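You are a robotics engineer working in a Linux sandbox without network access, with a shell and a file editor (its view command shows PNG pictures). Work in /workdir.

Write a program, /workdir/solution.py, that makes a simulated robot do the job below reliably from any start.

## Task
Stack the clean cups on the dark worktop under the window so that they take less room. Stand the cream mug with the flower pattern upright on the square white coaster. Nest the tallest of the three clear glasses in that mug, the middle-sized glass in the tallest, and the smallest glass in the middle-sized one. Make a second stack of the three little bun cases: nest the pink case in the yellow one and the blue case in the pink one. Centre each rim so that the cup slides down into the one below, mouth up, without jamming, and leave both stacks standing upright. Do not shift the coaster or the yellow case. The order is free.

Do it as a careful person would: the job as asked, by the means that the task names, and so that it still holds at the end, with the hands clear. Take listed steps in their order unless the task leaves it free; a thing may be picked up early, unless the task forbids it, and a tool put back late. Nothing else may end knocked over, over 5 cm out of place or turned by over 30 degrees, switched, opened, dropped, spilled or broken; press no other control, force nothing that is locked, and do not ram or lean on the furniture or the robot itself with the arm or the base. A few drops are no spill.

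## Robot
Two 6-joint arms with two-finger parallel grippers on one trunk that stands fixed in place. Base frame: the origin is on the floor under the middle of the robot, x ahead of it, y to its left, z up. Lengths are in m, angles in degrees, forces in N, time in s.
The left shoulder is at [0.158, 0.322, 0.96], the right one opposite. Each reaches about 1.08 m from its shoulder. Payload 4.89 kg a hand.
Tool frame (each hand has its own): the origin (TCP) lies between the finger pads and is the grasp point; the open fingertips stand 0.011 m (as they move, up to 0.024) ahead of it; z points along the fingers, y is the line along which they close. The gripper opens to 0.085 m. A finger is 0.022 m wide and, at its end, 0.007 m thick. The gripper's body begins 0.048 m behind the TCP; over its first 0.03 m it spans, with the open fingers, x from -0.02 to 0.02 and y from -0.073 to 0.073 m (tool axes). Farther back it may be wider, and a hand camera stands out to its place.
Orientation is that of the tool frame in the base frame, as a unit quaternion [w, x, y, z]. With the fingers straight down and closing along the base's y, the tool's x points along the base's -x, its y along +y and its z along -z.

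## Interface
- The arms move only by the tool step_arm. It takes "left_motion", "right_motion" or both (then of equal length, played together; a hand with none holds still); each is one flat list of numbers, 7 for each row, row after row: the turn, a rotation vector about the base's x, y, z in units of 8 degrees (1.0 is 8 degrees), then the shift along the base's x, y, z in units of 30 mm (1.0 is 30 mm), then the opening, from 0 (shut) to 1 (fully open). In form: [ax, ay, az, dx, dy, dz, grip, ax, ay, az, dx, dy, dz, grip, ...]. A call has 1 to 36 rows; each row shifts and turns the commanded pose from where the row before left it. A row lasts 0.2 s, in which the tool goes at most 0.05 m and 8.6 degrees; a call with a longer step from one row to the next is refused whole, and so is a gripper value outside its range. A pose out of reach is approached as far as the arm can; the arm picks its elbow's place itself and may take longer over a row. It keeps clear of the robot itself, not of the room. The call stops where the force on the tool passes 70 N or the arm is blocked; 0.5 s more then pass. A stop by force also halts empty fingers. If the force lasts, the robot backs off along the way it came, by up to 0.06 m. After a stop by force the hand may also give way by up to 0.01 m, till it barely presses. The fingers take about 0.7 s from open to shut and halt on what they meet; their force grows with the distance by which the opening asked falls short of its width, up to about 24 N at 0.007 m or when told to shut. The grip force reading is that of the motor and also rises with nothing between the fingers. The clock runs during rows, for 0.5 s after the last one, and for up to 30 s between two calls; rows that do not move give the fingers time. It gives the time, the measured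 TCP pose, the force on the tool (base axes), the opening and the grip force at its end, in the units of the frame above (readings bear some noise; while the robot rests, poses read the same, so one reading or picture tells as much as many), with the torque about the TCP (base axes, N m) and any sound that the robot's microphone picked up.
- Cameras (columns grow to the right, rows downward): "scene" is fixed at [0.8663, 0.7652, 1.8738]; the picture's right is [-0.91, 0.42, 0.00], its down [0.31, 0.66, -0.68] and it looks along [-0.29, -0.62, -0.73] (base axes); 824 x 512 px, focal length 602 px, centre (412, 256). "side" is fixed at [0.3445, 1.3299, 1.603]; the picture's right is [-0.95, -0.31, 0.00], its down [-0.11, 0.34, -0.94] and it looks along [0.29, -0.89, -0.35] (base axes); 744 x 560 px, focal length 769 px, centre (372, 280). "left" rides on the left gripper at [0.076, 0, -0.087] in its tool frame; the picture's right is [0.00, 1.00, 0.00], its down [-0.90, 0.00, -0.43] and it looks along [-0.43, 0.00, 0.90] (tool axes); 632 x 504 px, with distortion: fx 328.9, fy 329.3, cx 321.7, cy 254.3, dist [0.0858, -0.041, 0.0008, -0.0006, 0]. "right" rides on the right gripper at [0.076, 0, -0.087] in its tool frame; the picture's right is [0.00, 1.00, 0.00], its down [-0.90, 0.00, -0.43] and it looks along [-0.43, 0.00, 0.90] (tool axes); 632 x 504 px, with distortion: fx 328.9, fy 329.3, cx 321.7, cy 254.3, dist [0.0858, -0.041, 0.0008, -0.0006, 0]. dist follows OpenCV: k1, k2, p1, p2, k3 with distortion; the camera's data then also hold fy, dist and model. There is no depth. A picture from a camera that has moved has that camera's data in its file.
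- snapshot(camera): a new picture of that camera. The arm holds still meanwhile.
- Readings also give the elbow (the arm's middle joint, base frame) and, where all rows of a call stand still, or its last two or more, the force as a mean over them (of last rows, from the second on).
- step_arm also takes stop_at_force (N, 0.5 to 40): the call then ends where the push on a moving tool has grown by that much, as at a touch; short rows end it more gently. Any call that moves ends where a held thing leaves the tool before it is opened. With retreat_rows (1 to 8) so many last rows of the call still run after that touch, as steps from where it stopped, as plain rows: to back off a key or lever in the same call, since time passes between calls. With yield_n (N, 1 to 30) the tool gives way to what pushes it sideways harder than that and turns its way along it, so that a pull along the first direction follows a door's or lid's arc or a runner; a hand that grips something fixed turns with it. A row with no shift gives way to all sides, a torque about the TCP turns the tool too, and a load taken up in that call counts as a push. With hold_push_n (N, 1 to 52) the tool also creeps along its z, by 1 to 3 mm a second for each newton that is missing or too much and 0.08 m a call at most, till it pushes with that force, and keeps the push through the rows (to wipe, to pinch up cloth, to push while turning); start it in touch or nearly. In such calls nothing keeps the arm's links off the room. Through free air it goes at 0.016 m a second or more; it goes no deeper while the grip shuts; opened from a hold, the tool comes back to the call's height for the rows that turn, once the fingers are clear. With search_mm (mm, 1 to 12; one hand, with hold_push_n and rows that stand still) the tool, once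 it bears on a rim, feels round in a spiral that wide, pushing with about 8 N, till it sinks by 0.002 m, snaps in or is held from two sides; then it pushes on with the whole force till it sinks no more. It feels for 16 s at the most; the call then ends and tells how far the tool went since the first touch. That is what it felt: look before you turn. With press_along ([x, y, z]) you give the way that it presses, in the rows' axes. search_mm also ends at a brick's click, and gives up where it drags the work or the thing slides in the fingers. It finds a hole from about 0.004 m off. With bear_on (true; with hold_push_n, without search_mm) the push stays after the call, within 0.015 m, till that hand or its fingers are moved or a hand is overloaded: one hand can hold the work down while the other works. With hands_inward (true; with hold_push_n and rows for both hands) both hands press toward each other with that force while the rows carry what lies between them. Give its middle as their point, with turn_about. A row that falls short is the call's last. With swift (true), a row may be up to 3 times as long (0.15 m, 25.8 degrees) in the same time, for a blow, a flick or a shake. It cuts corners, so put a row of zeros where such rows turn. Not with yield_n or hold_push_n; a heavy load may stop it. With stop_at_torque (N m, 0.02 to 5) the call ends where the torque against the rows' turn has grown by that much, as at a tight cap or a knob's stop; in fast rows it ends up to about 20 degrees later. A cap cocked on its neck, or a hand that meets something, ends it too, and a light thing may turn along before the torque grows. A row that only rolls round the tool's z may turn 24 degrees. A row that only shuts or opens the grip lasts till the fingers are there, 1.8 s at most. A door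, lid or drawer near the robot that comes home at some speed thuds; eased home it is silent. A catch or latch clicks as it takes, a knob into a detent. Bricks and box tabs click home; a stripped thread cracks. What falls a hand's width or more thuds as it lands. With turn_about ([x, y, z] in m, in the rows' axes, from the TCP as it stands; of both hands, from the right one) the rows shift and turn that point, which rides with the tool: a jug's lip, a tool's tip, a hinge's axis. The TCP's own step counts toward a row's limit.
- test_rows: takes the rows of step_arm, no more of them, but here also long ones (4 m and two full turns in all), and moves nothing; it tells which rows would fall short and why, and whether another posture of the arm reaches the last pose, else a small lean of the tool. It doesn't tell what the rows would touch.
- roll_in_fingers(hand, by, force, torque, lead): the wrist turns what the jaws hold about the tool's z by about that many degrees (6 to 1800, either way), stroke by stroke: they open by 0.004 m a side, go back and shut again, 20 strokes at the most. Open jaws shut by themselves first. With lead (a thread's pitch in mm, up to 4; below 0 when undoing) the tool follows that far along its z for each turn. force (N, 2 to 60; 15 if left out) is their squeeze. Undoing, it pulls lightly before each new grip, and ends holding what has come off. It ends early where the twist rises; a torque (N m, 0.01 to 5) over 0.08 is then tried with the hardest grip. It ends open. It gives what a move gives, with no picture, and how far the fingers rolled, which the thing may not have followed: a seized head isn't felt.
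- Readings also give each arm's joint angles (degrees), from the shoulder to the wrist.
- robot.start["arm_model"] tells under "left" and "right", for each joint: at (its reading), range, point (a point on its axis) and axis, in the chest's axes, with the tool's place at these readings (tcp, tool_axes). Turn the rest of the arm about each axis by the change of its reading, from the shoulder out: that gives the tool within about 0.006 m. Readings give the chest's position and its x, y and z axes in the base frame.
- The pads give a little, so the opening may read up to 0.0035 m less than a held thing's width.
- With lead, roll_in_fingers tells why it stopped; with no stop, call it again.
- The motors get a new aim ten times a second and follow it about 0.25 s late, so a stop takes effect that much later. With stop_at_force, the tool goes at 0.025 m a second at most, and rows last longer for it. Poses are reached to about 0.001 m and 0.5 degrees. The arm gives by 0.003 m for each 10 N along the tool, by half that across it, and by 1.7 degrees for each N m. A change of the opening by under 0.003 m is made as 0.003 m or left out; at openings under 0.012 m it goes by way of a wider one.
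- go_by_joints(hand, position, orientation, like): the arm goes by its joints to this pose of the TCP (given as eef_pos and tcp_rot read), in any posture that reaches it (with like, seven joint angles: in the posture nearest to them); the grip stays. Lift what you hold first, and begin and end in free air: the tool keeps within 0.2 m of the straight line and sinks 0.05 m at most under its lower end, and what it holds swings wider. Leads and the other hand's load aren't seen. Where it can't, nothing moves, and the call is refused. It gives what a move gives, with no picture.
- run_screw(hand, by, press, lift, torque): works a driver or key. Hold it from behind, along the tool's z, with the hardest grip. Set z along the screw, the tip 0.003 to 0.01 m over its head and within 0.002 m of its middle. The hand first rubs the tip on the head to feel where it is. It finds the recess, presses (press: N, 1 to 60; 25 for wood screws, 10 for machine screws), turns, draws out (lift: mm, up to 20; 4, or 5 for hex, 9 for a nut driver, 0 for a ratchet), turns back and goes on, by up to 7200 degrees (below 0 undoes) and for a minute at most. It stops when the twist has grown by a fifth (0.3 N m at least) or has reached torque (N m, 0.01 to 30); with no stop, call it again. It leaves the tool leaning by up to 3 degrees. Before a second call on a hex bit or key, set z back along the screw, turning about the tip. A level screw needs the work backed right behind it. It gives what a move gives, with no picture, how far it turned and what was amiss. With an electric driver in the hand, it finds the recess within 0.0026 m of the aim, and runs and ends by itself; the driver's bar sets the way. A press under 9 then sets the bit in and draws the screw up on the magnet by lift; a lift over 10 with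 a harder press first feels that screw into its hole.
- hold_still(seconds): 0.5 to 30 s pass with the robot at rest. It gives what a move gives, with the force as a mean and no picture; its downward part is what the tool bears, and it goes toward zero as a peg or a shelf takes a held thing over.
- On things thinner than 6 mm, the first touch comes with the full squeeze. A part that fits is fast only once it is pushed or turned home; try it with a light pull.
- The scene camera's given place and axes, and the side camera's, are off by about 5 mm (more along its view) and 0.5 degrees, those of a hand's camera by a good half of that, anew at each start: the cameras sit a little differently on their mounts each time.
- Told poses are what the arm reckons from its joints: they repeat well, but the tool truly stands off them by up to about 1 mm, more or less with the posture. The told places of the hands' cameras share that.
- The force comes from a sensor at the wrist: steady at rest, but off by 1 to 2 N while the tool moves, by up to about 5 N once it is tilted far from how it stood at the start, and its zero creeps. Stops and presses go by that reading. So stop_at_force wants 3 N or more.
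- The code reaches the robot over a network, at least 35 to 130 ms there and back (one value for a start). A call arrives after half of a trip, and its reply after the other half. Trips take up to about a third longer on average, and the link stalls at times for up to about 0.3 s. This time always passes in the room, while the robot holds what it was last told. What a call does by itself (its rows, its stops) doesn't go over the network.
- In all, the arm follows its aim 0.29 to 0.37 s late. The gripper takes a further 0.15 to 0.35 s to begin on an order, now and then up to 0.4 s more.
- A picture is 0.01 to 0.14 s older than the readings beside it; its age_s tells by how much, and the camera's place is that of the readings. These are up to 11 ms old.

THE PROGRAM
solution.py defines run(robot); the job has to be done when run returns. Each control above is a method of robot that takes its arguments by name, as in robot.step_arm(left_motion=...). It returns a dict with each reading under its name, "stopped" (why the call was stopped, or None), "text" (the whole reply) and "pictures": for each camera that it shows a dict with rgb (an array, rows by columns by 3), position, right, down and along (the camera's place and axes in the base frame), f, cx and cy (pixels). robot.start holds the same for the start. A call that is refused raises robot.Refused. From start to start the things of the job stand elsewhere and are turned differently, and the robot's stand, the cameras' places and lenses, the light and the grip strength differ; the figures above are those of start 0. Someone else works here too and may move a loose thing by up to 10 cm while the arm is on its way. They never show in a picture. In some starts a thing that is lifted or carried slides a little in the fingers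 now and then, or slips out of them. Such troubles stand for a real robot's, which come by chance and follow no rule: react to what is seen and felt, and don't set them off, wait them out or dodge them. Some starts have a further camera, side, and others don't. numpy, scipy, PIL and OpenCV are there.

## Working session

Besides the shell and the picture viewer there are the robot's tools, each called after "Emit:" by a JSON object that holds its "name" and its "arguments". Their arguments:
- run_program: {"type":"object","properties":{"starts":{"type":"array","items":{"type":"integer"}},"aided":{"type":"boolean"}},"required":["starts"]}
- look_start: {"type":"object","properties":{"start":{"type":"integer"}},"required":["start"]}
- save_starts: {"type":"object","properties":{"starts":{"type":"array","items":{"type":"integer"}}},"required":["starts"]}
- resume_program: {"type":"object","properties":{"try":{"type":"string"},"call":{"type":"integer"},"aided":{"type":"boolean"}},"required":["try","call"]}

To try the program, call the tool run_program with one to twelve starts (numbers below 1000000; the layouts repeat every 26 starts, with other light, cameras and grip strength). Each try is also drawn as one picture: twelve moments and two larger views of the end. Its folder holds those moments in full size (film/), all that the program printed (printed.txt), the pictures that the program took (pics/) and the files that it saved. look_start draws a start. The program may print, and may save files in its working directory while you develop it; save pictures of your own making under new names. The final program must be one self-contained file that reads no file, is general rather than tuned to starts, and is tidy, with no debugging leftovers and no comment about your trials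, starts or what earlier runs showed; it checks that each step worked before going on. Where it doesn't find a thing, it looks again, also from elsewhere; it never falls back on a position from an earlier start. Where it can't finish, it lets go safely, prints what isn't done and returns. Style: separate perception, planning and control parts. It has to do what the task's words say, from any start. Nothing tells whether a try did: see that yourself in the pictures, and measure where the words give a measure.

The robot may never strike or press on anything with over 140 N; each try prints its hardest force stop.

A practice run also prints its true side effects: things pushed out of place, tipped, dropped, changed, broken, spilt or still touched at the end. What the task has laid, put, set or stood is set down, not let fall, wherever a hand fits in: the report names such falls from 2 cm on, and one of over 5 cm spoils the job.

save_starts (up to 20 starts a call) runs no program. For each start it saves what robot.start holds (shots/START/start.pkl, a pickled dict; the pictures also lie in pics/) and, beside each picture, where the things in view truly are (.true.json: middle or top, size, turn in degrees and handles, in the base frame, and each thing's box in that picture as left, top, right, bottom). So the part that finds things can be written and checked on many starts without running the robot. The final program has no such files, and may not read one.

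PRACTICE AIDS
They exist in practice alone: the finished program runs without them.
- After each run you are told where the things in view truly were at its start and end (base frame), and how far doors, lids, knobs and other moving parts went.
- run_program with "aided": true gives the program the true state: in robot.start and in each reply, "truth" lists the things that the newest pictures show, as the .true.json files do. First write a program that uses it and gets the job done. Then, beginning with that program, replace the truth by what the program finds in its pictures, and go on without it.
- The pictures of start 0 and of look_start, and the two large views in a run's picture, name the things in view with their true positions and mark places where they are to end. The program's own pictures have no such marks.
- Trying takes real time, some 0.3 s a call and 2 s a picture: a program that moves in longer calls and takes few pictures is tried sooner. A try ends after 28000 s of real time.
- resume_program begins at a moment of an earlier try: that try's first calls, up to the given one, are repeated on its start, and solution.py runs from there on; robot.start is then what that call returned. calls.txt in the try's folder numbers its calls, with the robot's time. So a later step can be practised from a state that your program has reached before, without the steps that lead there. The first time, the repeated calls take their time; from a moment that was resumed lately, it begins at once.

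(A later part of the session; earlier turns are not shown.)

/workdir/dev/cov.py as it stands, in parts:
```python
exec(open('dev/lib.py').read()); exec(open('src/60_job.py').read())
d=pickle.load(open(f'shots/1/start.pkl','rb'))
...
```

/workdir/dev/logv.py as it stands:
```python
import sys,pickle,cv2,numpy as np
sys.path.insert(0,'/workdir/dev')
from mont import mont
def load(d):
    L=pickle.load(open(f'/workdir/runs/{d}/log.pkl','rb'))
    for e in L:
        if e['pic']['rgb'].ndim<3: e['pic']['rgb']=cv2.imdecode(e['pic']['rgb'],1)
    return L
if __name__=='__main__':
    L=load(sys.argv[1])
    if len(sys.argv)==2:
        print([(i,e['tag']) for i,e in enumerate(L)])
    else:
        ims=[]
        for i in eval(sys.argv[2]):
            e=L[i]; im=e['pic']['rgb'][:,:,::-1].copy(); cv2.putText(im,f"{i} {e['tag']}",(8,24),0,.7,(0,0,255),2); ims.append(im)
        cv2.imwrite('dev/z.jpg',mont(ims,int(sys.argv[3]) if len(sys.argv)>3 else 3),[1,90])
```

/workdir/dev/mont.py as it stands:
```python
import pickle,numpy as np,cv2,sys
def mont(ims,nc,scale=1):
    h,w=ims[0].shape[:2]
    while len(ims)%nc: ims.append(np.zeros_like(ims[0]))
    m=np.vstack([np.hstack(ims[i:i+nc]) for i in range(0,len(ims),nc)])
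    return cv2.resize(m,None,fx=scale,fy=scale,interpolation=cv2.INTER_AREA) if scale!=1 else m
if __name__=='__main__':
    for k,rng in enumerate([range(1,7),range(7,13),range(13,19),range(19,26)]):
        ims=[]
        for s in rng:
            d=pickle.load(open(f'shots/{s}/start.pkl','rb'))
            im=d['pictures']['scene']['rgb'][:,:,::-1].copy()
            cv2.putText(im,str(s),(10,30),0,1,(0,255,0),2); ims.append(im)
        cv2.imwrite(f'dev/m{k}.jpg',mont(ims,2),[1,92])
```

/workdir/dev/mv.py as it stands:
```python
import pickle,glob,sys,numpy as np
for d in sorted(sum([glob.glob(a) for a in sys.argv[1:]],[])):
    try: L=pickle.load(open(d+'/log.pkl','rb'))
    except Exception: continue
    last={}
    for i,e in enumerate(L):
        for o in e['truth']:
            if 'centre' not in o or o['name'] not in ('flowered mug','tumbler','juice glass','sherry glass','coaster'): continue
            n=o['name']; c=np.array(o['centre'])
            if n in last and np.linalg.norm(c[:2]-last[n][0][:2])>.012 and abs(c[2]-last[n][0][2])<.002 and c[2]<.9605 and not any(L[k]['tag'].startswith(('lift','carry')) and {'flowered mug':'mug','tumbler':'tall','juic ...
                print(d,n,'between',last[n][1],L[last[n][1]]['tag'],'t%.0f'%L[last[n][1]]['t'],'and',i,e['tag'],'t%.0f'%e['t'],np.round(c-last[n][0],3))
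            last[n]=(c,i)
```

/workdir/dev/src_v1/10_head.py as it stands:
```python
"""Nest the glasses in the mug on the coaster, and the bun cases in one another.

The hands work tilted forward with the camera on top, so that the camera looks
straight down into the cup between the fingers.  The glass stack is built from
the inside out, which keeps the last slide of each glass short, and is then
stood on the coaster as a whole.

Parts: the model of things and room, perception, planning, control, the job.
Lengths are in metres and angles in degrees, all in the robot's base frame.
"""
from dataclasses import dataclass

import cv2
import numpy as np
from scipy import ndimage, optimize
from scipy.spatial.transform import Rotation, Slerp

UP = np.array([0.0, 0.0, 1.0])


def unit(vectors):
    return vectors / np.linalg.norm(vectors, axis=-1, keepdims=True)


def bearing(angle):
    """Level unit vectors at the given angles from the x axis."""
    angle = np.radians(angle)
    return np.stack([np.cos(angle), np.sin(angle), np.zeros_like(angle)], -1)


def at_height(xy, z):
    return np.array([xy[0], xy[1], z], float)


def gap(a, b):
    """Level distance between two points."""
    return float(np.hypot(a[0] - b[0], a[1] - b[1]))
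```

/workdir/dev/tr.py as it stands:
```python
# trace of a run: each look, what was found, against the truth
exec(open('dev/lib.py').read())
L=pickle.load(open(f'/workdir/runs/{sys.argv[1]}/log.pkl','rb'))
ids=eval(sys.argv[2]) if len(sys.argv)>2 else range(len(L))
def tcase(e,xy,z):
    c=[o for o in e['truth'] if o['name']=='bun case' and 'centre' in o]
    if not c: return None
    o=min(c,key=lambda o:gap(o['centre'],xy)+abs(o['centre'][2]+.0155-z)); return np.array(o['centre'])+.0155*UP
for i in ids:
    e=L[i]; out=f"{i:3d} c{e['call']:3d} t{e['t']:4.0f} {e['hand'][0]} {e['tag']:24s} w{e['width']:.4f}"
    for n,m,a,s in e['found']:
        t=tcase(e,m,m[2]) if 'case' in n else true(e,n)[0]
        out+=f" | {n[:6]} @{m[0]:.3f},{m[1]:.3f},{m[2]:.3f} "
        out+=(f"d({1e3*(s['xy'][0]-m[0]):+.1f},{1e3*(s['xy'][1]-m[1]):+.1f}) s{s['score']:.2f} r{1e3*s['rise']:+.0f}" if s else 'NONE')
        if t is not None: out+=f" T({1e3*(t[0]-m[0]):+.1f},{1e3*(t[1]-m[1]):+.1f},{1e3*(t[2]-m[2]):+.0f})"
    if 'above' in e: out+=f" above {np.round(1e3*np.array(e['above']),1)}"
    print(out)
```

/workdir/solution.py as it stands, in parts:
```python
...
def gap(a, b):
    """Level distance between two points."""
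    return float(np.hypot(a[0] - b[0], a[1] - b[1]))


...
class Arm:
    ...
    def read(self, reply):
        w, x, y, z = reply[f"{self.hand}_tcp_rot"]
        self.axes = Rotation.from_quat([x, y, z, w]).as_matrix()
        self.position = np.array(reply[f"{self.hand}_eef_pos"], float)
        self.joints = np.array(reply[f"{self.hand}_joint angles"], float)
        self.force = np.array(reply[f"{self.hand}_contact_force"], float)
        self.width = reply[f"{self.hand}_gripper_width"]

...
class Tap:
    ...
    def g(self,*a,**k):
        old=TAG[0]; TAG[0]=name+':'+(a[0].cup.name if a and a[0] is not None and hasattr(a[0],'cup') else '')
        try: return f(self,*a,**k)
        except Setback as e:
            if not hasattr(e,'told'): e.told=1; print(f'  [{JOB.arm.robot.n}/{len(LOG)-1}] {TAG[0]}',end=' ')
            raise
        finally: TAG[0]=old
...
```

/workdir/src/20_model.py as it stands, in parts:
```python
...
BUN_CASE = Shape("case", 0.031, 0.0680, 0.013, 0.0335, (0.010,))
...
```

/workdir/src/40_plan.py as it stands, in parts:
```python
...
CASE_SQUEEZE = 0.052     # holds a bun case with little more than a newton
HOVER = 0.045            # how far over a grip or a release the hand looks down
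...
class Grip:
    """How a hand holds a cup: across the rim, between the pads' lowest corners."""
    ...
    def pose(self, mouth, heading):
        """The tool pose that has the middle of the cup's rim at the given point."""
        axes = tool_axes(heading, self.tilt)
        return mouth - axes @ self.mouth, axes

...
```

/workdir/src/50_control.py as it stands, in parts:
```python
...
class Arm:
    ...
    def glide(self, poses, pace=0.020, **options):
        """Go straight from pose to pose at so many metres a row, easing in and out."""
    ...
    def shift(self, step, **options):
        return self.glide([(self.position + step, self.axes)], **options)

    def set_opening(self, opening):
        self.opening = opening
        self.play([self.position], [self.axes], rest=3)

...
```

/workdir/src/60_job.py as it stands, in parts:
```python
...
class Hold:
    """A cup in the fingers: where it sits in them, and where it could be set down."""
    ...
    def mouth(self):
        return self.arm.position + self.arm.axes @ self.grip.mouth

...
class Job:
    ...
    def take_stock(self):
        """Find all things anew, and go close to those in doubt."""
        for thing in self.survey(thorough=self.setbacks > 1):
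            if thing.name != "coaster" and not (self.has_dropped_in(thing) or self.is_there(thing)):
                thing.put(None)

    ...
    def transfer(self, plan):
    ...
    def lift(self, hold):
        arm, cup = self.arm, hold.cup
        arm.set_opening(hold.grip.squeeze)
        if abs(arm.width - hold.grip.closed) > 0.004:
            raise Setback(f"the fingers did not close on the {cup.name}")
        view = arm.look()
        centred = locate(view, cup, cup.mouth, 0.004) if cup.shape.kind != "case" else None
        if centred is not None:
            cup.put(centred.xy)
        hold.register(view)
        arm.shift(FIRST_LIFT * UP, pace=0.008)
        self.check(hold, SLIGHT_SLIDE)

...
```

```bash
cd /workdir && python dev/mv.py 'runs/010*' | cut -c1-150; python dev/tr.py 010_start28 "range(32,52)" | cut -c1-200; python dev/tr.py 010_start27 "range(23,34)" | cut -c1-200;  python dev/tr.py 010_start31 "range(-9,0)" | cut -c1-200
```

```text
runs/010_start27 flowered mug between 24 transfer:tall glass t121 and 25 reach_for:tall glass t123 [ 0.043 -0.027  0.   ]
runs/010_start33 juice glass between 5 survey: t27 and 6 transfer:small glass t34 [-0.082 -0.023  0.   ]
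runs/010_start37 sherry glass between 6 transfer:small glass t34 and 7 reach_for:small glass t36 [-0.016  0.074  0.   ]
 32 c 82 t 130 r transfer:pink case       w0.0852 | yellow @0.760,-0.278,0.941 d(+0.0,-0.3) s0.84 r+0 T(+0.4,+0.9,+0)
 33 c 84 t 132 r reach_for:pink case      w0.0852 | pink c @0.925,-0.350,0.941 d(-0.6,-0.3) s0.79 r+0 T(-0.6,+0.9,+0)
 34 c 86 t 134 r reach_for:pink case      w0.0823 | pink c @0.924,-0.350,0.941 d(-0.3,-0.0) s0.84 r+0 T(-0.0,+1.2,+0)
 35 c 88 t 136 r reach_for:pink case      w0.0823 | pink c @0.924,-0.350,0.941 d(-0.0,-0.2) s0.87 r-1 T(+0.2,+1.3,+0)
 36 c 90 t 138 r lift:pink case           w0.0524
 37 c 92 t 140 r lift:pink case           w0.0528 | pink c @0.924,-0.350,0.952 d(-0.0,+0.0) s0.75 r+0 T(+2.4,-0.7,-0) | pink c @0.924,-0.350,0.952 d(-0.0,+0.0) s0.75 r+0 T(+2.4,-0.7,-0)
 38 c 94 t 142 r carry:pink case          w0.0528 | pink c @0.863,-0.280,0.961 d(-0.0,+0.4) s0.71 r+0 T(+2.1,+0.0,-1) | pink c @0.863,-0.280,0.961 d(-0.0,+0.4) s0.71 r+0 T(+2.1,+0.0,-1)
 39 c 96 t 145 r carry:pink case          w0.0528 | pink c @0.760,-0.278,0.985 d(+0.0,+0.2) s0.74 r+0 T(+2.5,+0.1,-0) | pink c @0.760,-0.278,0.985 d(+0.0,+0.2) s0.74 r+0 T(+2.5,+0.1,-0) above [1.8]
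 40 c101 t 152 r confirm:pink case        w0.0820 | pink c @0.760,-0.278,0.954 d(+1.8,+7.8) s0.84 r+0 T(+1.4,+8.2,-1)
 41 c103 t 154 r transfer:blue case       w0.0852 | pink c @0.760,-0.278,0.954 d(+1.7,+7.9) s0.83 r+0 T(+1.4,+8.2,-1)
 42 c105 t 156 r reach_for:blue case      w0.0852 | blue c @0.706,-0.013,0.941 d(-1.3,-0.0) s0.70 r+0 T(-0.4,+0.7,+0)
 43 c107 t 158 r reach_for:blue case      w0.0820 | blue c @0.705,-0.013,0.941 d(+0.4,+0.2) s0.74 r+0 T(+0.9,+0.7,+0)
 44 c109 t 160 r reach_for:blue case      w0.0820 | blue c @0.706,-0.013,0.941 d(+0.1,-0.0) s0.83 r+0 T(+0.5,+0.6,+0)
 45 c111 t 162 r lift:blue case           w0.0528
 46 c113 t 164 r lift:blue case           w0.0528 | blue c @0.706,-0.012,0.954 d(+0.4,+0.2) s0.76 r+0 T(+0.4,+0.5,-0) | blue c @0.706,-0.012,0.954 d(+0.3,+0.2) s0.76 r-1 T(+0.4,+0.5,-0)
 47 c115 t 169 r carry:blue case          w0.0524 | blue c @0.760,-0.270,0.998 d(+0.7,-0.7) s0.74 r+0 T(+0.9,-0.2,-0) | blue c @0.760,-0.270,0.998 d(+0.6,-0.7) s0.77 r-1 T(+0.9,-0.2,-0) above [-2.1]
 48 c120 t 176 r confirm:blue case        w0.0820 | blue c @0.761,-0.270,0.967 d(-0.8,-0.1) s0.69 r+0 T(-1.3,+0.3,-2)
 49 c122 t 178 r transfer:mug             w0.0852 | coaste @0.708,-0.142,0.915 d(-0.9,-0.9) s0.89 r+0 T(-1.9,-1.0,-1)
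 50 c124 t 183 r reach_for:mug            w0.0852 | mug @0.866,0.216,1.008 d(+0.1,+1.7) s0.74 r-2 T(-0.8,+1.3,+0)
 51 c126 t 184 r reach_for:mug            w0.0852 | mug @0.866,0.218,1.008 d(-0.2,+0.2) s0.65 r-1 T(-0.9,-0.3,+0)
 23 c 61 t 111 r confirm:middle glass     w0.0699 | middle @0.790,0.070,0.999 d(+1.7,-2.7) s0.72 r+4 T(+1.3,-3.0,+0)
 24 c 64 t 121 l transfer:tall glass      w0.0853 | mug @0.879,0.231,1.008 d(+0.1,+0.1) s0.93 r+2 T(-0.7,+0.1,+0)
 25 c 66 t 123 l reach_for:tall glass     w0.0853 | tall g @0.790,0.070,1.010 d(+1.0,-1.5) s0.76 r+2 T(+0.3,-1.0,+0)
 26 c 68 t 125 l reach_for:tall glass     w0.0824 | tall g @0.791,0.068,1.010 d(-0.2,+0.2) s0.66 r+3 T(-0.7,+0.6,+0)
 27 c 70 t 127 l reach_for:tall glass     w0.0824 | tall g @0.791,0.069,1.010 d(-0.0,-0.2) s0.64 r+2 T(-0.5,+0.4,+0)
 28 c 72 t 129 l lift:tall glass          w0.0671 | tall g @0.791,0.068,1.010 d(-0.0,-0.4) s0.54 r+2 T(-0.5,-0.4,+0)
 29 c 74 t 131 l lift:tall glass          w0.0671 | tall g @0.791,0.068,1.022 d(+0.1,+0.0) s0.84 r+0 T(-0.2,+0.3,+0) | tall g @0.791,0.068,1.022 d(+0.1,+0.0) s0.84 r+0 T(-0.2,+0.3,+0)
 30 c 76 t 133 l carry:tall glass         w0.0671 | tall g @0.832,0.143,1.029 d(-0.1,-0.3) s0.77 r+0 T(+0.3,+0.5,+0) | tall g @0.832,0.143,1.029 d(-0.1,-0.3) s0.77 r+0 T(+0.3,+0.5,+0)
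 31 c 78 t 136 l carry:tall glass         w0.0671 | tall g @0.879,0.231,1.125 d(+0.1,+0.1) s0.65 r+0 T(-0.4,+0.5,+0) | tall g @0.879,0.231,1.125 d(+0.1,+0.1) s0.65 r+0 T(-0.4,+0.5,+0) above [86.1]
 32 c 80 t 138 l transfer:tall glass      w0.0671 | tall g @0.880,0.231,1.108 d(+0.2,-0.1) s0.67 r+0 T(-0.7,+0.5,-0) | tall g @0.880,0.231,1.108 d(+0.2,-0.1) s0.67 r+0 T(-0.7,+0.5,-0) above [-0.2]
 33 c 87 t 152 l survey:                  w0.0853
 -9 c165 t 300 l reach_for:mug            w0.0847 | mug @0.941,0.214,1.008 d(+0.3,-0.3) s0.85 r+0 T(+0.8,-0.4,+0)
 -8 c167 t 302 l reach_for:mug            w0.0847 | mug @0.941,0.213,1.008 d(+0.7,-0.3) s0.74 r+0 T(+0.6,-0.2,+0)
 -7 c169 t 304 l reach_for:mug            w0.0847 | mug @0.942,0.213,1.008 d(+0.6,+0.0) s0.50 r-1 T(-0.1,+0.2,+0)
 -6 c171 t 307 l lift:mug                 w0.0785 | mug @0.943,0.213,1.008 d(+0.0,-0.1) s0.50 r-1 T(-0.6,+0.4,+0)
 -5 c173 t 308 l lift:mug                 w0.0785 | mug @0.943,0.212,1.020 d(+0.2,+0.2) s0.92 r+0 T(-0.7,+1.0,+0) | mug @0.943,0.212,1.020 d(+0.2,+0.2) s0.92 r+0 T(-0.7,+1.0,+0)
 -4 c175 t 311 l carry:mug                w0.0775 | mug @0.920,0.081,1.024 d(-0.3,+0.0) s0.58 r+0 T(-0.7,+1.7,-2) | mug @0.920,0.081,1.024 d(-0.2,+0.2) s0.85 r-2 T(-0.7,+1.7,-2)
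 -3 c177 t 314 l carry:mug                w0.0775 | mug @0.891,-0.093,1.038 d(-0.3,-0.1) s0.55 r+0 T(+0.3,+0.9,-2) | mug @0.891,-0.093,1.038 d(-0.1,-0.2) s0.79 r-2 T(+0.3,+0.9,-2) above [4.2]
 -2 c182 t 321 l confirm:mug              w0.0853 | mug @0.891,-0.093,1.013 d(+7.3,-4.4) s0.83 r+0 T(+7.5,-4.2,-0)
 -1 c184 t 323 l confirm:mug              w0.0853
```

```bash
cd /workdir && python dev/logv.py 010_start28 "[35,36,37,38,39,40]" 3 && cp dev/z.jpg dev/za.jpg && python dev/logv.py 010_start27 "[24,25,28,29,30,31]" 3 && sed -n 94,102p runs/010_start28/calls.txt | cut -c1-400; python - <<'EOF'
import pickle
L=pickle.load(open('/workdir/runs/010_start28/log.pkl','rb'))
for i in (35,36,37,39,40):
    print(i,L[i]['pos'],L[i]['axes'][:,1].round(2),L[i]['force'],[(o['centre'],o['tilt']) for o in L[i]['truth'] if o['name']=='bun case' and 'centre' in o])
EOF
```

```text
94 142.4 s snapshot
95 145.0 s step_arm
96 145.0 s snapshot
97 146.8 s step_arm
98 148.5 s step_arm
99 150.1 s step_arm
100 151.8 s step_arm
101 151.8 s snapshot
102 153.6 s step_arm
35 [ 0.9163 -0.3516  0.9543] [ 0.15 -0.99  0.  ] [ 1.1 -0.9 -0.2] [([0.924, -0.349, 0.926], 0), ([0.706, -0.012, 0.926], 0), ([0.76, -0.277, 0.926], 0)]
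36 [ 0.9162 -0.3517  0.9548] [ 0.15 -0.99  0.  ] [ 0.9 -1.4  1.2] [([0.926, -0.351, 0.925], 3), ([0.706, -0.012, 0.926], 0), ([0.76, -0.277, 0.926], 0)]
37 [ 0.9161 -0.3516  0.9655] [ 0.15 -0.99  0.  ] [ 1.3 -0.9 -1. ] [([0.926, -0.351, 0.936], 3), ([0.706, -0.012, 0.926], 0), ([0.76, -0.277, 0.926], 0)]
39 [ 0.752  -0.2798  0.9987] [ 0.2  -0.98 -0.  ] [ 1.3 -1.1 -0.5] [([0.762, -0.278, 0.969], 3), ([0.706, -0.012, 0.926], 0), ([0.76, -0.277, 0.926], 0)]
40 [ 0.7525 -0.2802  1.0144] [ 0.2  -0.98 -0.  ] [ 0.7 -0.9 -0.8] [([0.761, -0.27, 0.938], 0), ([0.706, -0.012, 0.926], 0), ([0.761, -0.27, 0.926], 0)]
```

View /workdir/dev/za.jpg

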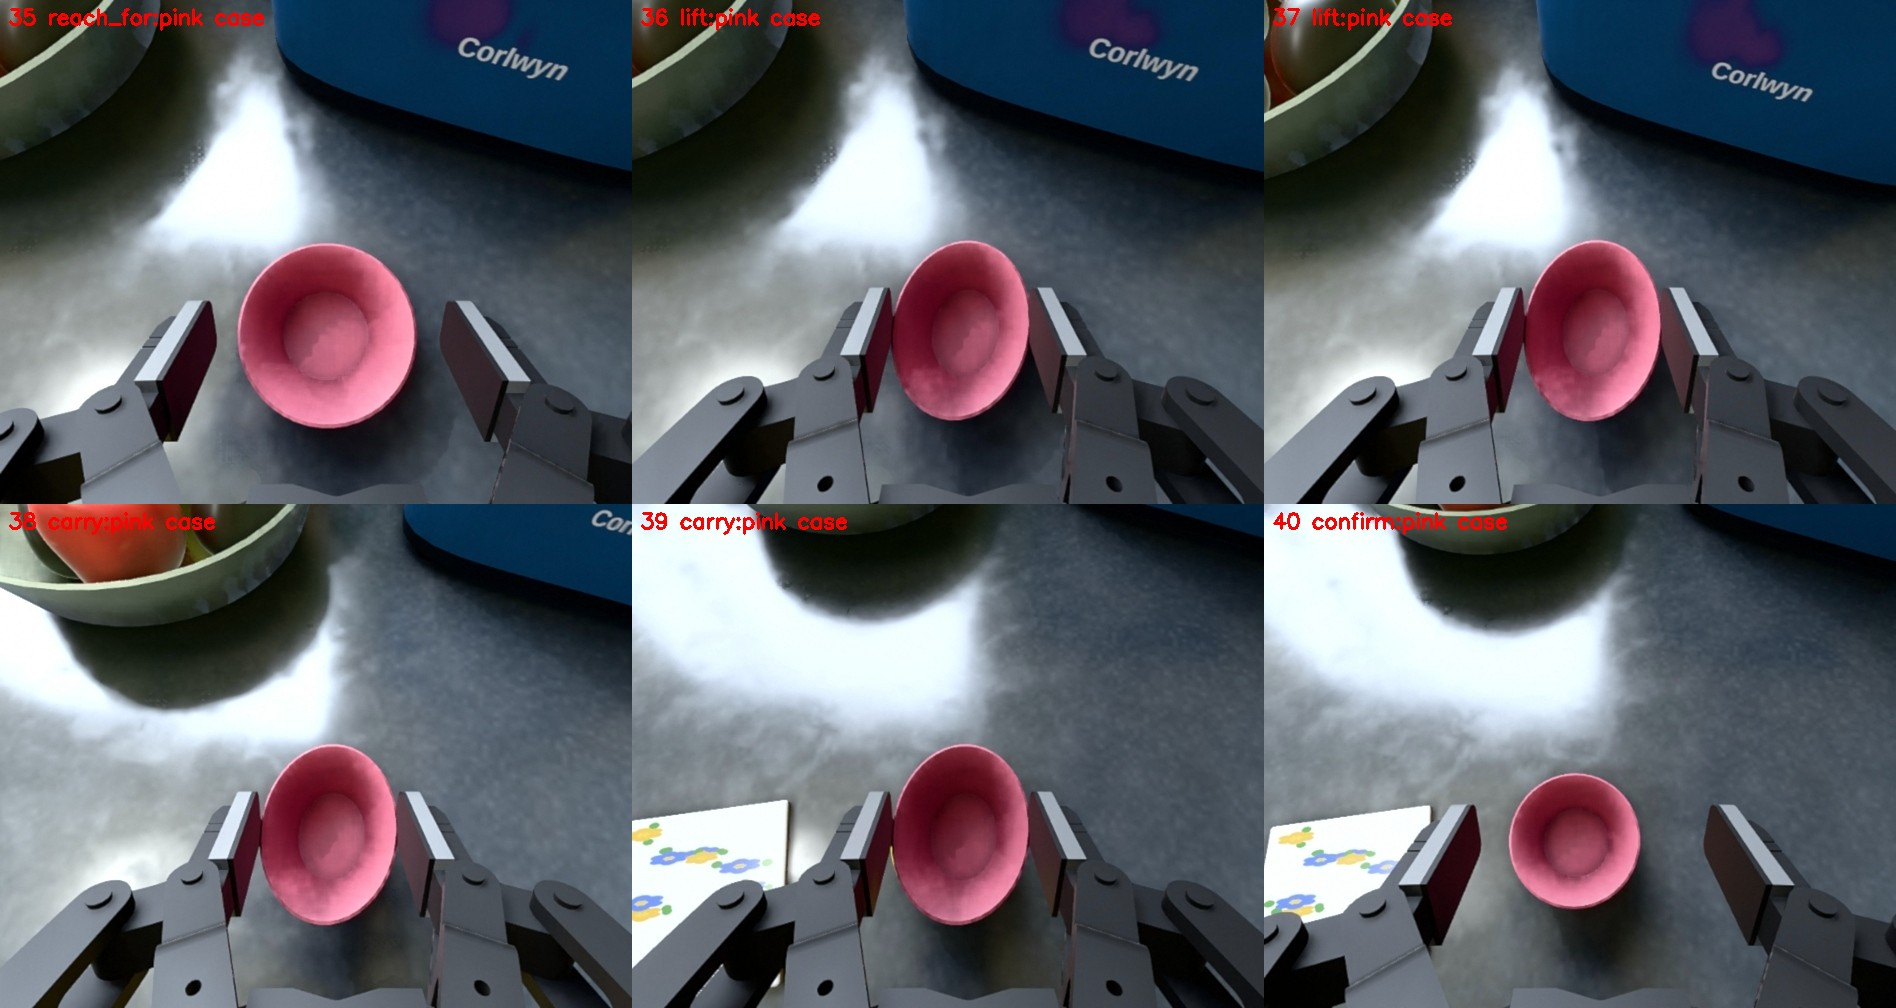

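View /workdir/dev/z.jpg

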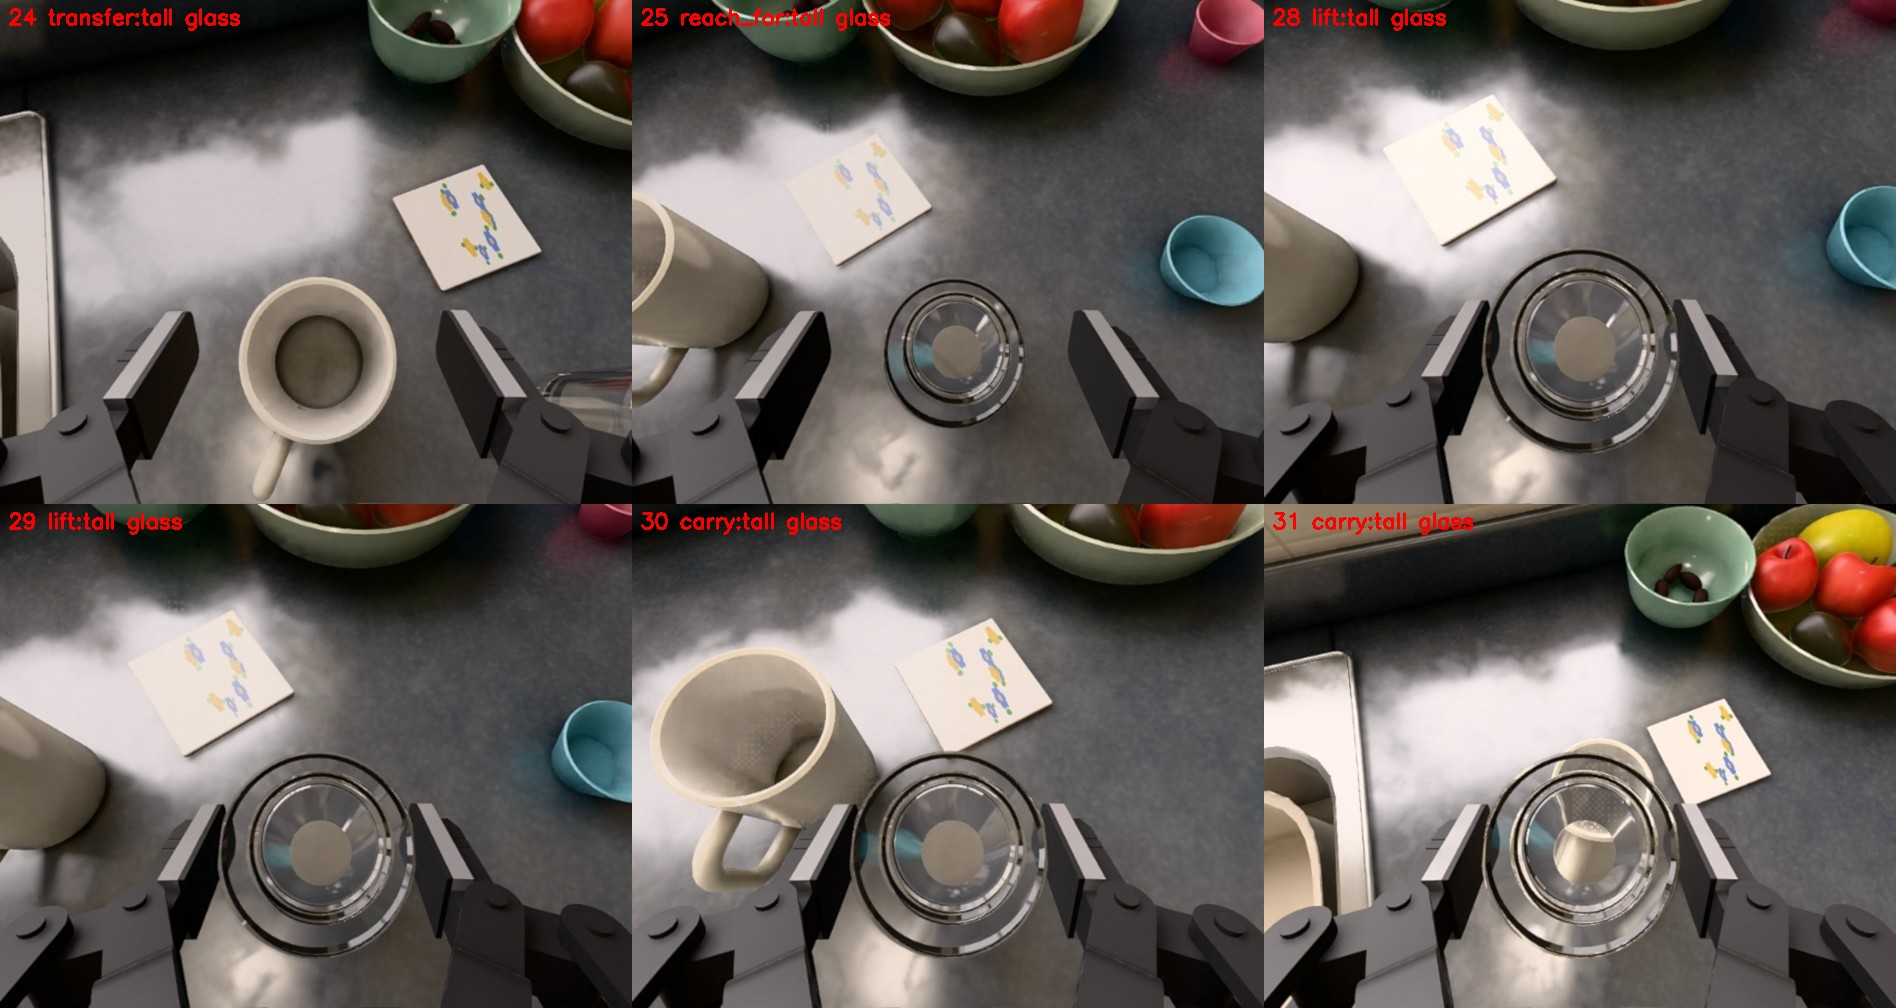

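```bash
cd /workdir && cp solution.py dev/sol_010.py && cat src/10_head.py src/20_model.py src/30_see.py src/40_plan.py src/50_control.py > solution.py && cat >> solution.py <<'EOF'
def run(robot):
    arm=Arm(robot,'right'); arm.opening=CASE_SQUEEZE
    def show(tag):
        r=robot.snapshot(camera='right'); r2=robot.snapshot(camera='scene')
        c=[(o['centre'],o['tilt']) for o in r['truth']+r2['truth'] if o['name']=='bun case' and 'centre' in o and abs(o['centre'][1]+.275)<.03]
        print(tag,arm.position.round(4),arm.force,arm.width,sorted(set((tuple(a),b) for a,b in c)))
    z0=arm.position[2]; show('start')
    print(arm.shift((0.954+.006-.985)*UP,touch=4.5,rest=0)); show('near')
    print(arm.shift(-.010*UP,touch=3.0,pace=.002)); show('touch')
    for w in (.058,.064,.070,.076,.082):
        arm.set_opening(w); show(w)
    arm.shift(HOVER*UP); show('up')
EOF
```

```text
(no output)
```

Emit:
{"name": "resume_program", "arguments": {"try": "010_start28", "call": 96, "aided": true}}

```text
start 28: the program ran to its end; ended at 160 s after 26 calls; force stops 0; side effects: none; picture: runs/011_start28/film.png
truly, at the start (base frame, m): flowered mug middle [0.87, 0.235, 0.959], turned 76.0 degrees; coaster middle [0.706, -0.143, 0.912], turned 19.0 degrees; tumbler middle [0.745, 0.09, 0.96], turned 56.0 degrees; sill mug top [0.865, 0.217, 0.916], turned 76.0 degrees; juice glass middle [0.723, 0.202, 0.95], turned 105.0 degrees; tumbler top [0.745, 0.09, 0.919], turned 56.0 degrees; sherry glass middle [0.864, -0.158, 0.945], turned 159.0 degrees; juice glass top [0.723, 0.202, 0.919], turned 105.0 degrees; bun case middle [0.924, -0.349, 0.926], turned 147.0 degrees; bun case top [0.76, -0.277, 0.914], turned -155.0 degrees; bun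 case middle [0.706, -0.012, 0.926], turned -174.0 degrees; bun case top [0.924, -0.349, 0.914], turned 147.0 degrees; bun case middle [0.76, -0.277, 0.926], turned -155.0 degrees
truly, at the end (base frame, m): flowered mug middle [0.87, 0.236, 0.959], turned 76.0 degrees; coaster middle [0.706, -0.143, 0.912], turned 19.0 degrees; tumbler middle [0.867, 0.217, 0.966], turned 66.0 degrees; sill mug top [0.865, 0.217, 0.916], turned 76.0 degrees; juice glass middle [0.868, 0.217, 0.965], turned 106.0 degrees; tumbler top [0.867, 0.217, 0.925], turned 66.0 degrees; sherry glass middle [0.868, 0.217, 0.97], turned -177.0 degrees; juice glass top [0.868, 0.217, 0.934], turned 106.0 degrees; bun case middle [0.762, -0.278, 0.938], turned 149.0 degrees; bun case top [0.762, -0.278, 0.914], turned -155.0 degrees; bun case middle [0.706, -0.012, 0.926], turned -174.0 degrees; bun case top [0.762, -0.278, 0.927], turned 149.0 degrees; bun case middle [0.762, -0.278, 0.926], turned -155.0 degrees; apple middle [1.002, -0.141, 0.952], turned -141.0 degrees; washing machine start button middle [0.609, -0.318, 0.762], slid to -0.0 (shut 0.0, open 0.002); washing machine power button middle [0.609, -0.213, 0.762], slid to -0.0 (shut 0.0, open 0.002)
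truly, parts that move: washing machine soap drawer slides from 0 (shut) to 200 (open) mm: 0 at the start, 0 to 0 on the way, 0 at the end; washing machine start button slides from 0 (shut) to 2 (open) mm: -0 at the start, -0 to -0 on the way, -0 at the end; washing machine power button slides from 0 (shut) to 2 (open) mm: -0 at the start, -0 to -0 on the way, -0 at the end; washing machine program dial turns from 0 (shut) to 315 (open) degrees: -0 at the start, -0 to -0 on the way, -0 at the end
start [ 0.7525 -0.2796  0.9988] [ 1.1 -1.  -0.6] 0.0528 [((0.76, -0.277, 0.926), 0), ((0.762, -0.278, 0.969), 3)]
False
near [ 0.7519 -0.2798  0.9741] [ 1.2 -0.7 -0.3] 0.0528 [((0.76, -0.277, 0.926), 0), ((0.761, -0.278, 0.944), 3)]
True
touch [ 0.7518 -0.2795  0.9694] [ 0.5 -0.5  0.5] 0.0636 [((0.761, -0.278, 0.939), 4), ((0.761, -0.277, 0.926), 2), ((0.761, -0.277, 0.939), 4)]
0.058 [ 0.7519 -0.2801  0.9698] [ 0.5 -0.6  2.2] 0.0636 [((0.762, -0.278, 0.926), 1), ((0.762, -0.278, 0.939), 4)]
0.064 [ 0.7526 -0.2801  0.9693] [ 0.9 -0.8 -0.3] 0.0643 [((0.762, -0.278, 0.926), 0), ((0.762, -0.278, 0.938), 1)]
0.07 [ 0.7526 -0.2801  0.9693] [ 0.8 -0.6 -0.4] 0.0703 [((0.762, -0.278, 0.926), 0), ((0.762, -0.278, 0.938), 1)]
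0.076 [ 0.7526 -0.2801  0.9693] [ 1.1 -0.7 -0.5] 0.0764 [((0.762, -0.278, 0.926), 0), ((0.762, -0.278, 0.938), 1)]
0.082 [ 0.7526 -0.2801  0.9693] [ 0.9 -0.9 -0.5] 0.0823 [((0.762, -0.278, 0.926), 0), ((0.762, -0.278, 0.938), 1)]
up [ 0.7528 -0.28    1.0146] [ 1.2 -0.8 -0.5] 0.0823 [((0.762, -0.278, 0.926), 0), ((0.762, -0.278, 0.938), 1)]
```

```bash
cd /workdir && cat src/10_head.py src/20_model.py src/30_see.py src/40_plan.py src/50_control.py > solution.py && cat >> solution.py <<'EOF'
def run(robot):
    arm=Arm(robot,'right'); arm.opening=CASE_SQUEEZE
    def state():
        r2=robot.snapshot(camera='scene')
        c=sorted([(o['centre'][2],np.array(o['centre'][:2]),o['tilt']) for o in r2['truth']+robot.snapshot(camera='right')['truth'] if o['name']=='bun case' and 'centre' in o and abs(o['centre'][1]+.275)<.05],key=lambda a:a[0])
        return c[0],c[-1]
    tilt=round(np.degrees(np.arccos(-arm.axes[2,2]))); g=Grip(BUN_CASE,tilt,.010); h=arm.heading
    rs=np.random.RandomState(0)
    y,p=state()
    for k,dz in enumerate([.006,.004,.002,.006,.004,.002,.008,.006,.004,.002,.004,.006]):
        off=.002*bearing(rs.uniform(0,360))[:2]
        arm.glide([g.pose(at_height(y[1]+off,.954+dz),h)],pace=.012); w=arm.width; f=arm.force[2]
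        arm.set_opening(g.wide)
        y2,p=state()
        print(f'dz {dz*1e3:.0f} w {w} fz {f} yellow shift',np.round(1e3*(y2[1]-y[1])),y2[2],'pink z',p[0],'tilt',p[2],'off',np.round(1e3*(p[1]-y2[1])))
        arm.glide([g.pose(at_height(p[1],p[0]+.0155+.001),h)]); arm.set_opening(g.squeeze); w=arm.width
        arm.shift(.03*UP); y,p=state(); print('   regrip w',w,arm.width,'shift',np.round(1e3*(y[1]-y2[1])),p[0],p[2])
        if p[0]<.955 or y[0]>.93: break
    arm.shift(-.024*UP); arm.set_opening(g.wide); arm.shift(HOVER*UP)
EOF
```

```text
(no output)
```

Emit:
{"name": "resume_program", "arguments": {"try": "010_start28", "call": 96, "aided": true}}

```text
start 28: the program ran to its end; ended at 194 s after 50 calls; force stops 0; side effects: none; picture: runs/012_start28/film.png
truly, at the start (base frame, m): flowered mug middle [0.87, 0.235, 0.959], turned 76.0 degrees; coaster middle [0.706, -0.143, 0.912], turned 19.0 degrees; tumbler middle [0.745, 0.09, 0.96], turned 56.0 degrees; sill mug top [0.865, 0.217, 0.916], turned 76.0 degrees; juice glass middle [0.723, 0.202, 0.95], turned 105.0 degrees; tumbler top [0.745, 0.09, 0.919], turned 56.0 degrees; sherry glass middle [0.864, -0.158, 0.945], turned 159.0 degrees; juice glass top [0.723, 0.202, 0.919], turned 105.0 degrees; bun case middle [0.924, -0.349, 0.926], turned 147.0 degrees; bun case top [0.76, -0.277, 0.914], turned -155.0 degrees; bun case middle [0.706, -0.012, 0.926], turned -174.0 degrees; bun case top [0.924, -0.349, 0.914], turned 147.0 degrees; bun case middle [0.76, -0.277, 0.926], turned -155.0 degrees
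truly, at the end (base frame, m): flowered mug middle [0.87, 0.236, 0.959], turned 76.0 degrees; coaster middle [0.706, -0.143, 0.912], turned 19.0 degrees; tumbler middle [0.867, 0.217, 0.966], turned 66.0 degrees; sill mug top [0.865, 0.217, 0.916], turned 76.0 degrees; juice glass middle [0.868, 0.217, 0.965], turned 106.0 degrees; tumbler top [0.867, 0.217, 0.925], turned 66.0 degrees; sherry glass middle [0.868, 0.217, 0.97], turned -177.0 degrees; bun case middle [0.764, -0.271, 0.946], turned 126.0 degrees; bun case top [0.761, -0.27, 0.914], turned -143.0 degrees; bun case middle [0.706, -0.012, 0.926], turned -174.0 degrees; bun case top [0.768, -0.274, 0.935], turned 126.0 degrees; bun case middle [0.761, -0.27, 0.926], turned -143.0 degrees; apple middle [1.002, -0.141, 0.952], turned -141.0 degrees; washing machine power button middle [0.609, -0.213, 0.762], slid to -0.0 (shut 0.0, open 0.002); avocado middle [1.056, -0.188, 0.94], turned 165.0 degrees; avocado middle [1.028, -0.085, 0.936], turned -151.0 degrees
truly, parts that move: washing machine power button slides from 0 (shut) to 2 (open) mm: -0 at the start, -0 to -0 on the way, -0 at the end; washing machine program dial turns from 0 (shut) to 315 (open) degrees: -0 at the start, -0 to -0 on the way, -0 at the end
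dz 6 w 0.0508 fz -0.6 yellow shift [1. 4.] 0 pink z 0.938 tilt 0 off [0. 0.]
   regrip w 0.0648 0.0648 shift [1. 0.] 0.967 0
dz 4 w 0.0648 fz 0.0 yellow shift [0. 1.] 0 pink z 0.939 tilt 4 off [0. 0.]
   regrip w 0.0628 0.0628 shift [0. 1.] 0.968 4
dz 2 w 0.0628 fz -0.1 yellow shift [0. 0.] 0 pink z 0.939 tilt 3 off [0. 0.]
   regrip w 0.0628 0.0628 shift [0. 1.] 0.968 3
dz 6 w 0.0628 fz -0.2 yellow shift [0. 0.] 0 pink z 0.939 tilt 6 off [0. 0.]
   regrip w 0.0628 0.0628 shift [0. 1.] 0.968 5
dz 4 w 0.0628 fz -0.3 yellow shift [-1. -1.] 0 pink z 0.946 tilt 27 off [ 3. -1.]
   regrip w 0.0524 0.0524 shift [0. 0.] 0.946 27
```

```bash
cd /workdir && python - <<'EOF'
p='src/60_job.py'; s=open(p).read()
s=s.replace('''        if abs(arm.width - hold.grip.closed) > 0.004:
''','''        if not hold.closed or arm.width > cup.shape.width + 0.004:
''')
open(p,'w').write(s)
EOF
cat src/*.py > solution.py && cat >> solution.py <<'EOF'
def run(robot):
    global CASE_SQUEEZE
    J=Job(robot); J.take_stock(); W=J.world; J.doubted=set(W.things.values())
    P,B,Y=W['pink case'],W['blue case'],W['yellow case']; home={P:P.xy,B:B.xy}
    def cases(xy):
        t=robot.snapshot(camera=J.arm.hand)['truth']+robot.snapshot(camera='scene')['truth']
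        return sorted(set((o['centre'][2],o['centre'][0],o['centre'][1],o['tilt']) for o in t if o['name']=='bun case' and 'centre' in o and gap(o['centre'],xy)<.025))
    info={}
    lo=Hold.lower
    def lower(s,m,h):
        c=cases(m); info['y']=np.array(c[0][1:3]) if c else None; info['tilt']=c[-1][3]; info['w0']=s.arm.width; info['off']=np.round(1e3*(np.array(c[-1][1:3])-c[0][1:3])); info['dz']=round(1e3*(c[-1][0]+.0155-s.mouth[2]))
        a=lo(s,m,h); info['w']=s.arm.width; info['a']=round(a*1e3,1); return a
    Hold.lower=lower
    order=list(np.roll([.052,.057,.060],int(abs(robot.start['left_eef_pos'][0])*1e4)%3))
    for sq in order:
        CASE_SQUEEZE=sq
        for cup,sup in((P,Y),(B,P)):
            try: J.transfer(J.planner.transfer(cup,sup))
            except Setback as e: print(sq,cup.name,e); return
            c=cases(Y.xy); print(sq,cup.name[:4],'held',info['w0'],info['tilt'],info['off'],info['dz'],'touch',info['w'],info['a'],'shift',np.round(1e3*(c[0][1:3]-info['y'])),'top',c[-1][0],c[-1][3])
        if sq==order[-1]: break
        CASE_SQUEEZE=.061
        for cup in(B,P):
            try: J.transfer(J.planner.transfer(cup,spot=home[cup]))
            except Setback as e: print('unstack',cup.name,e); return
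EOF
```

```text
(no output)
```

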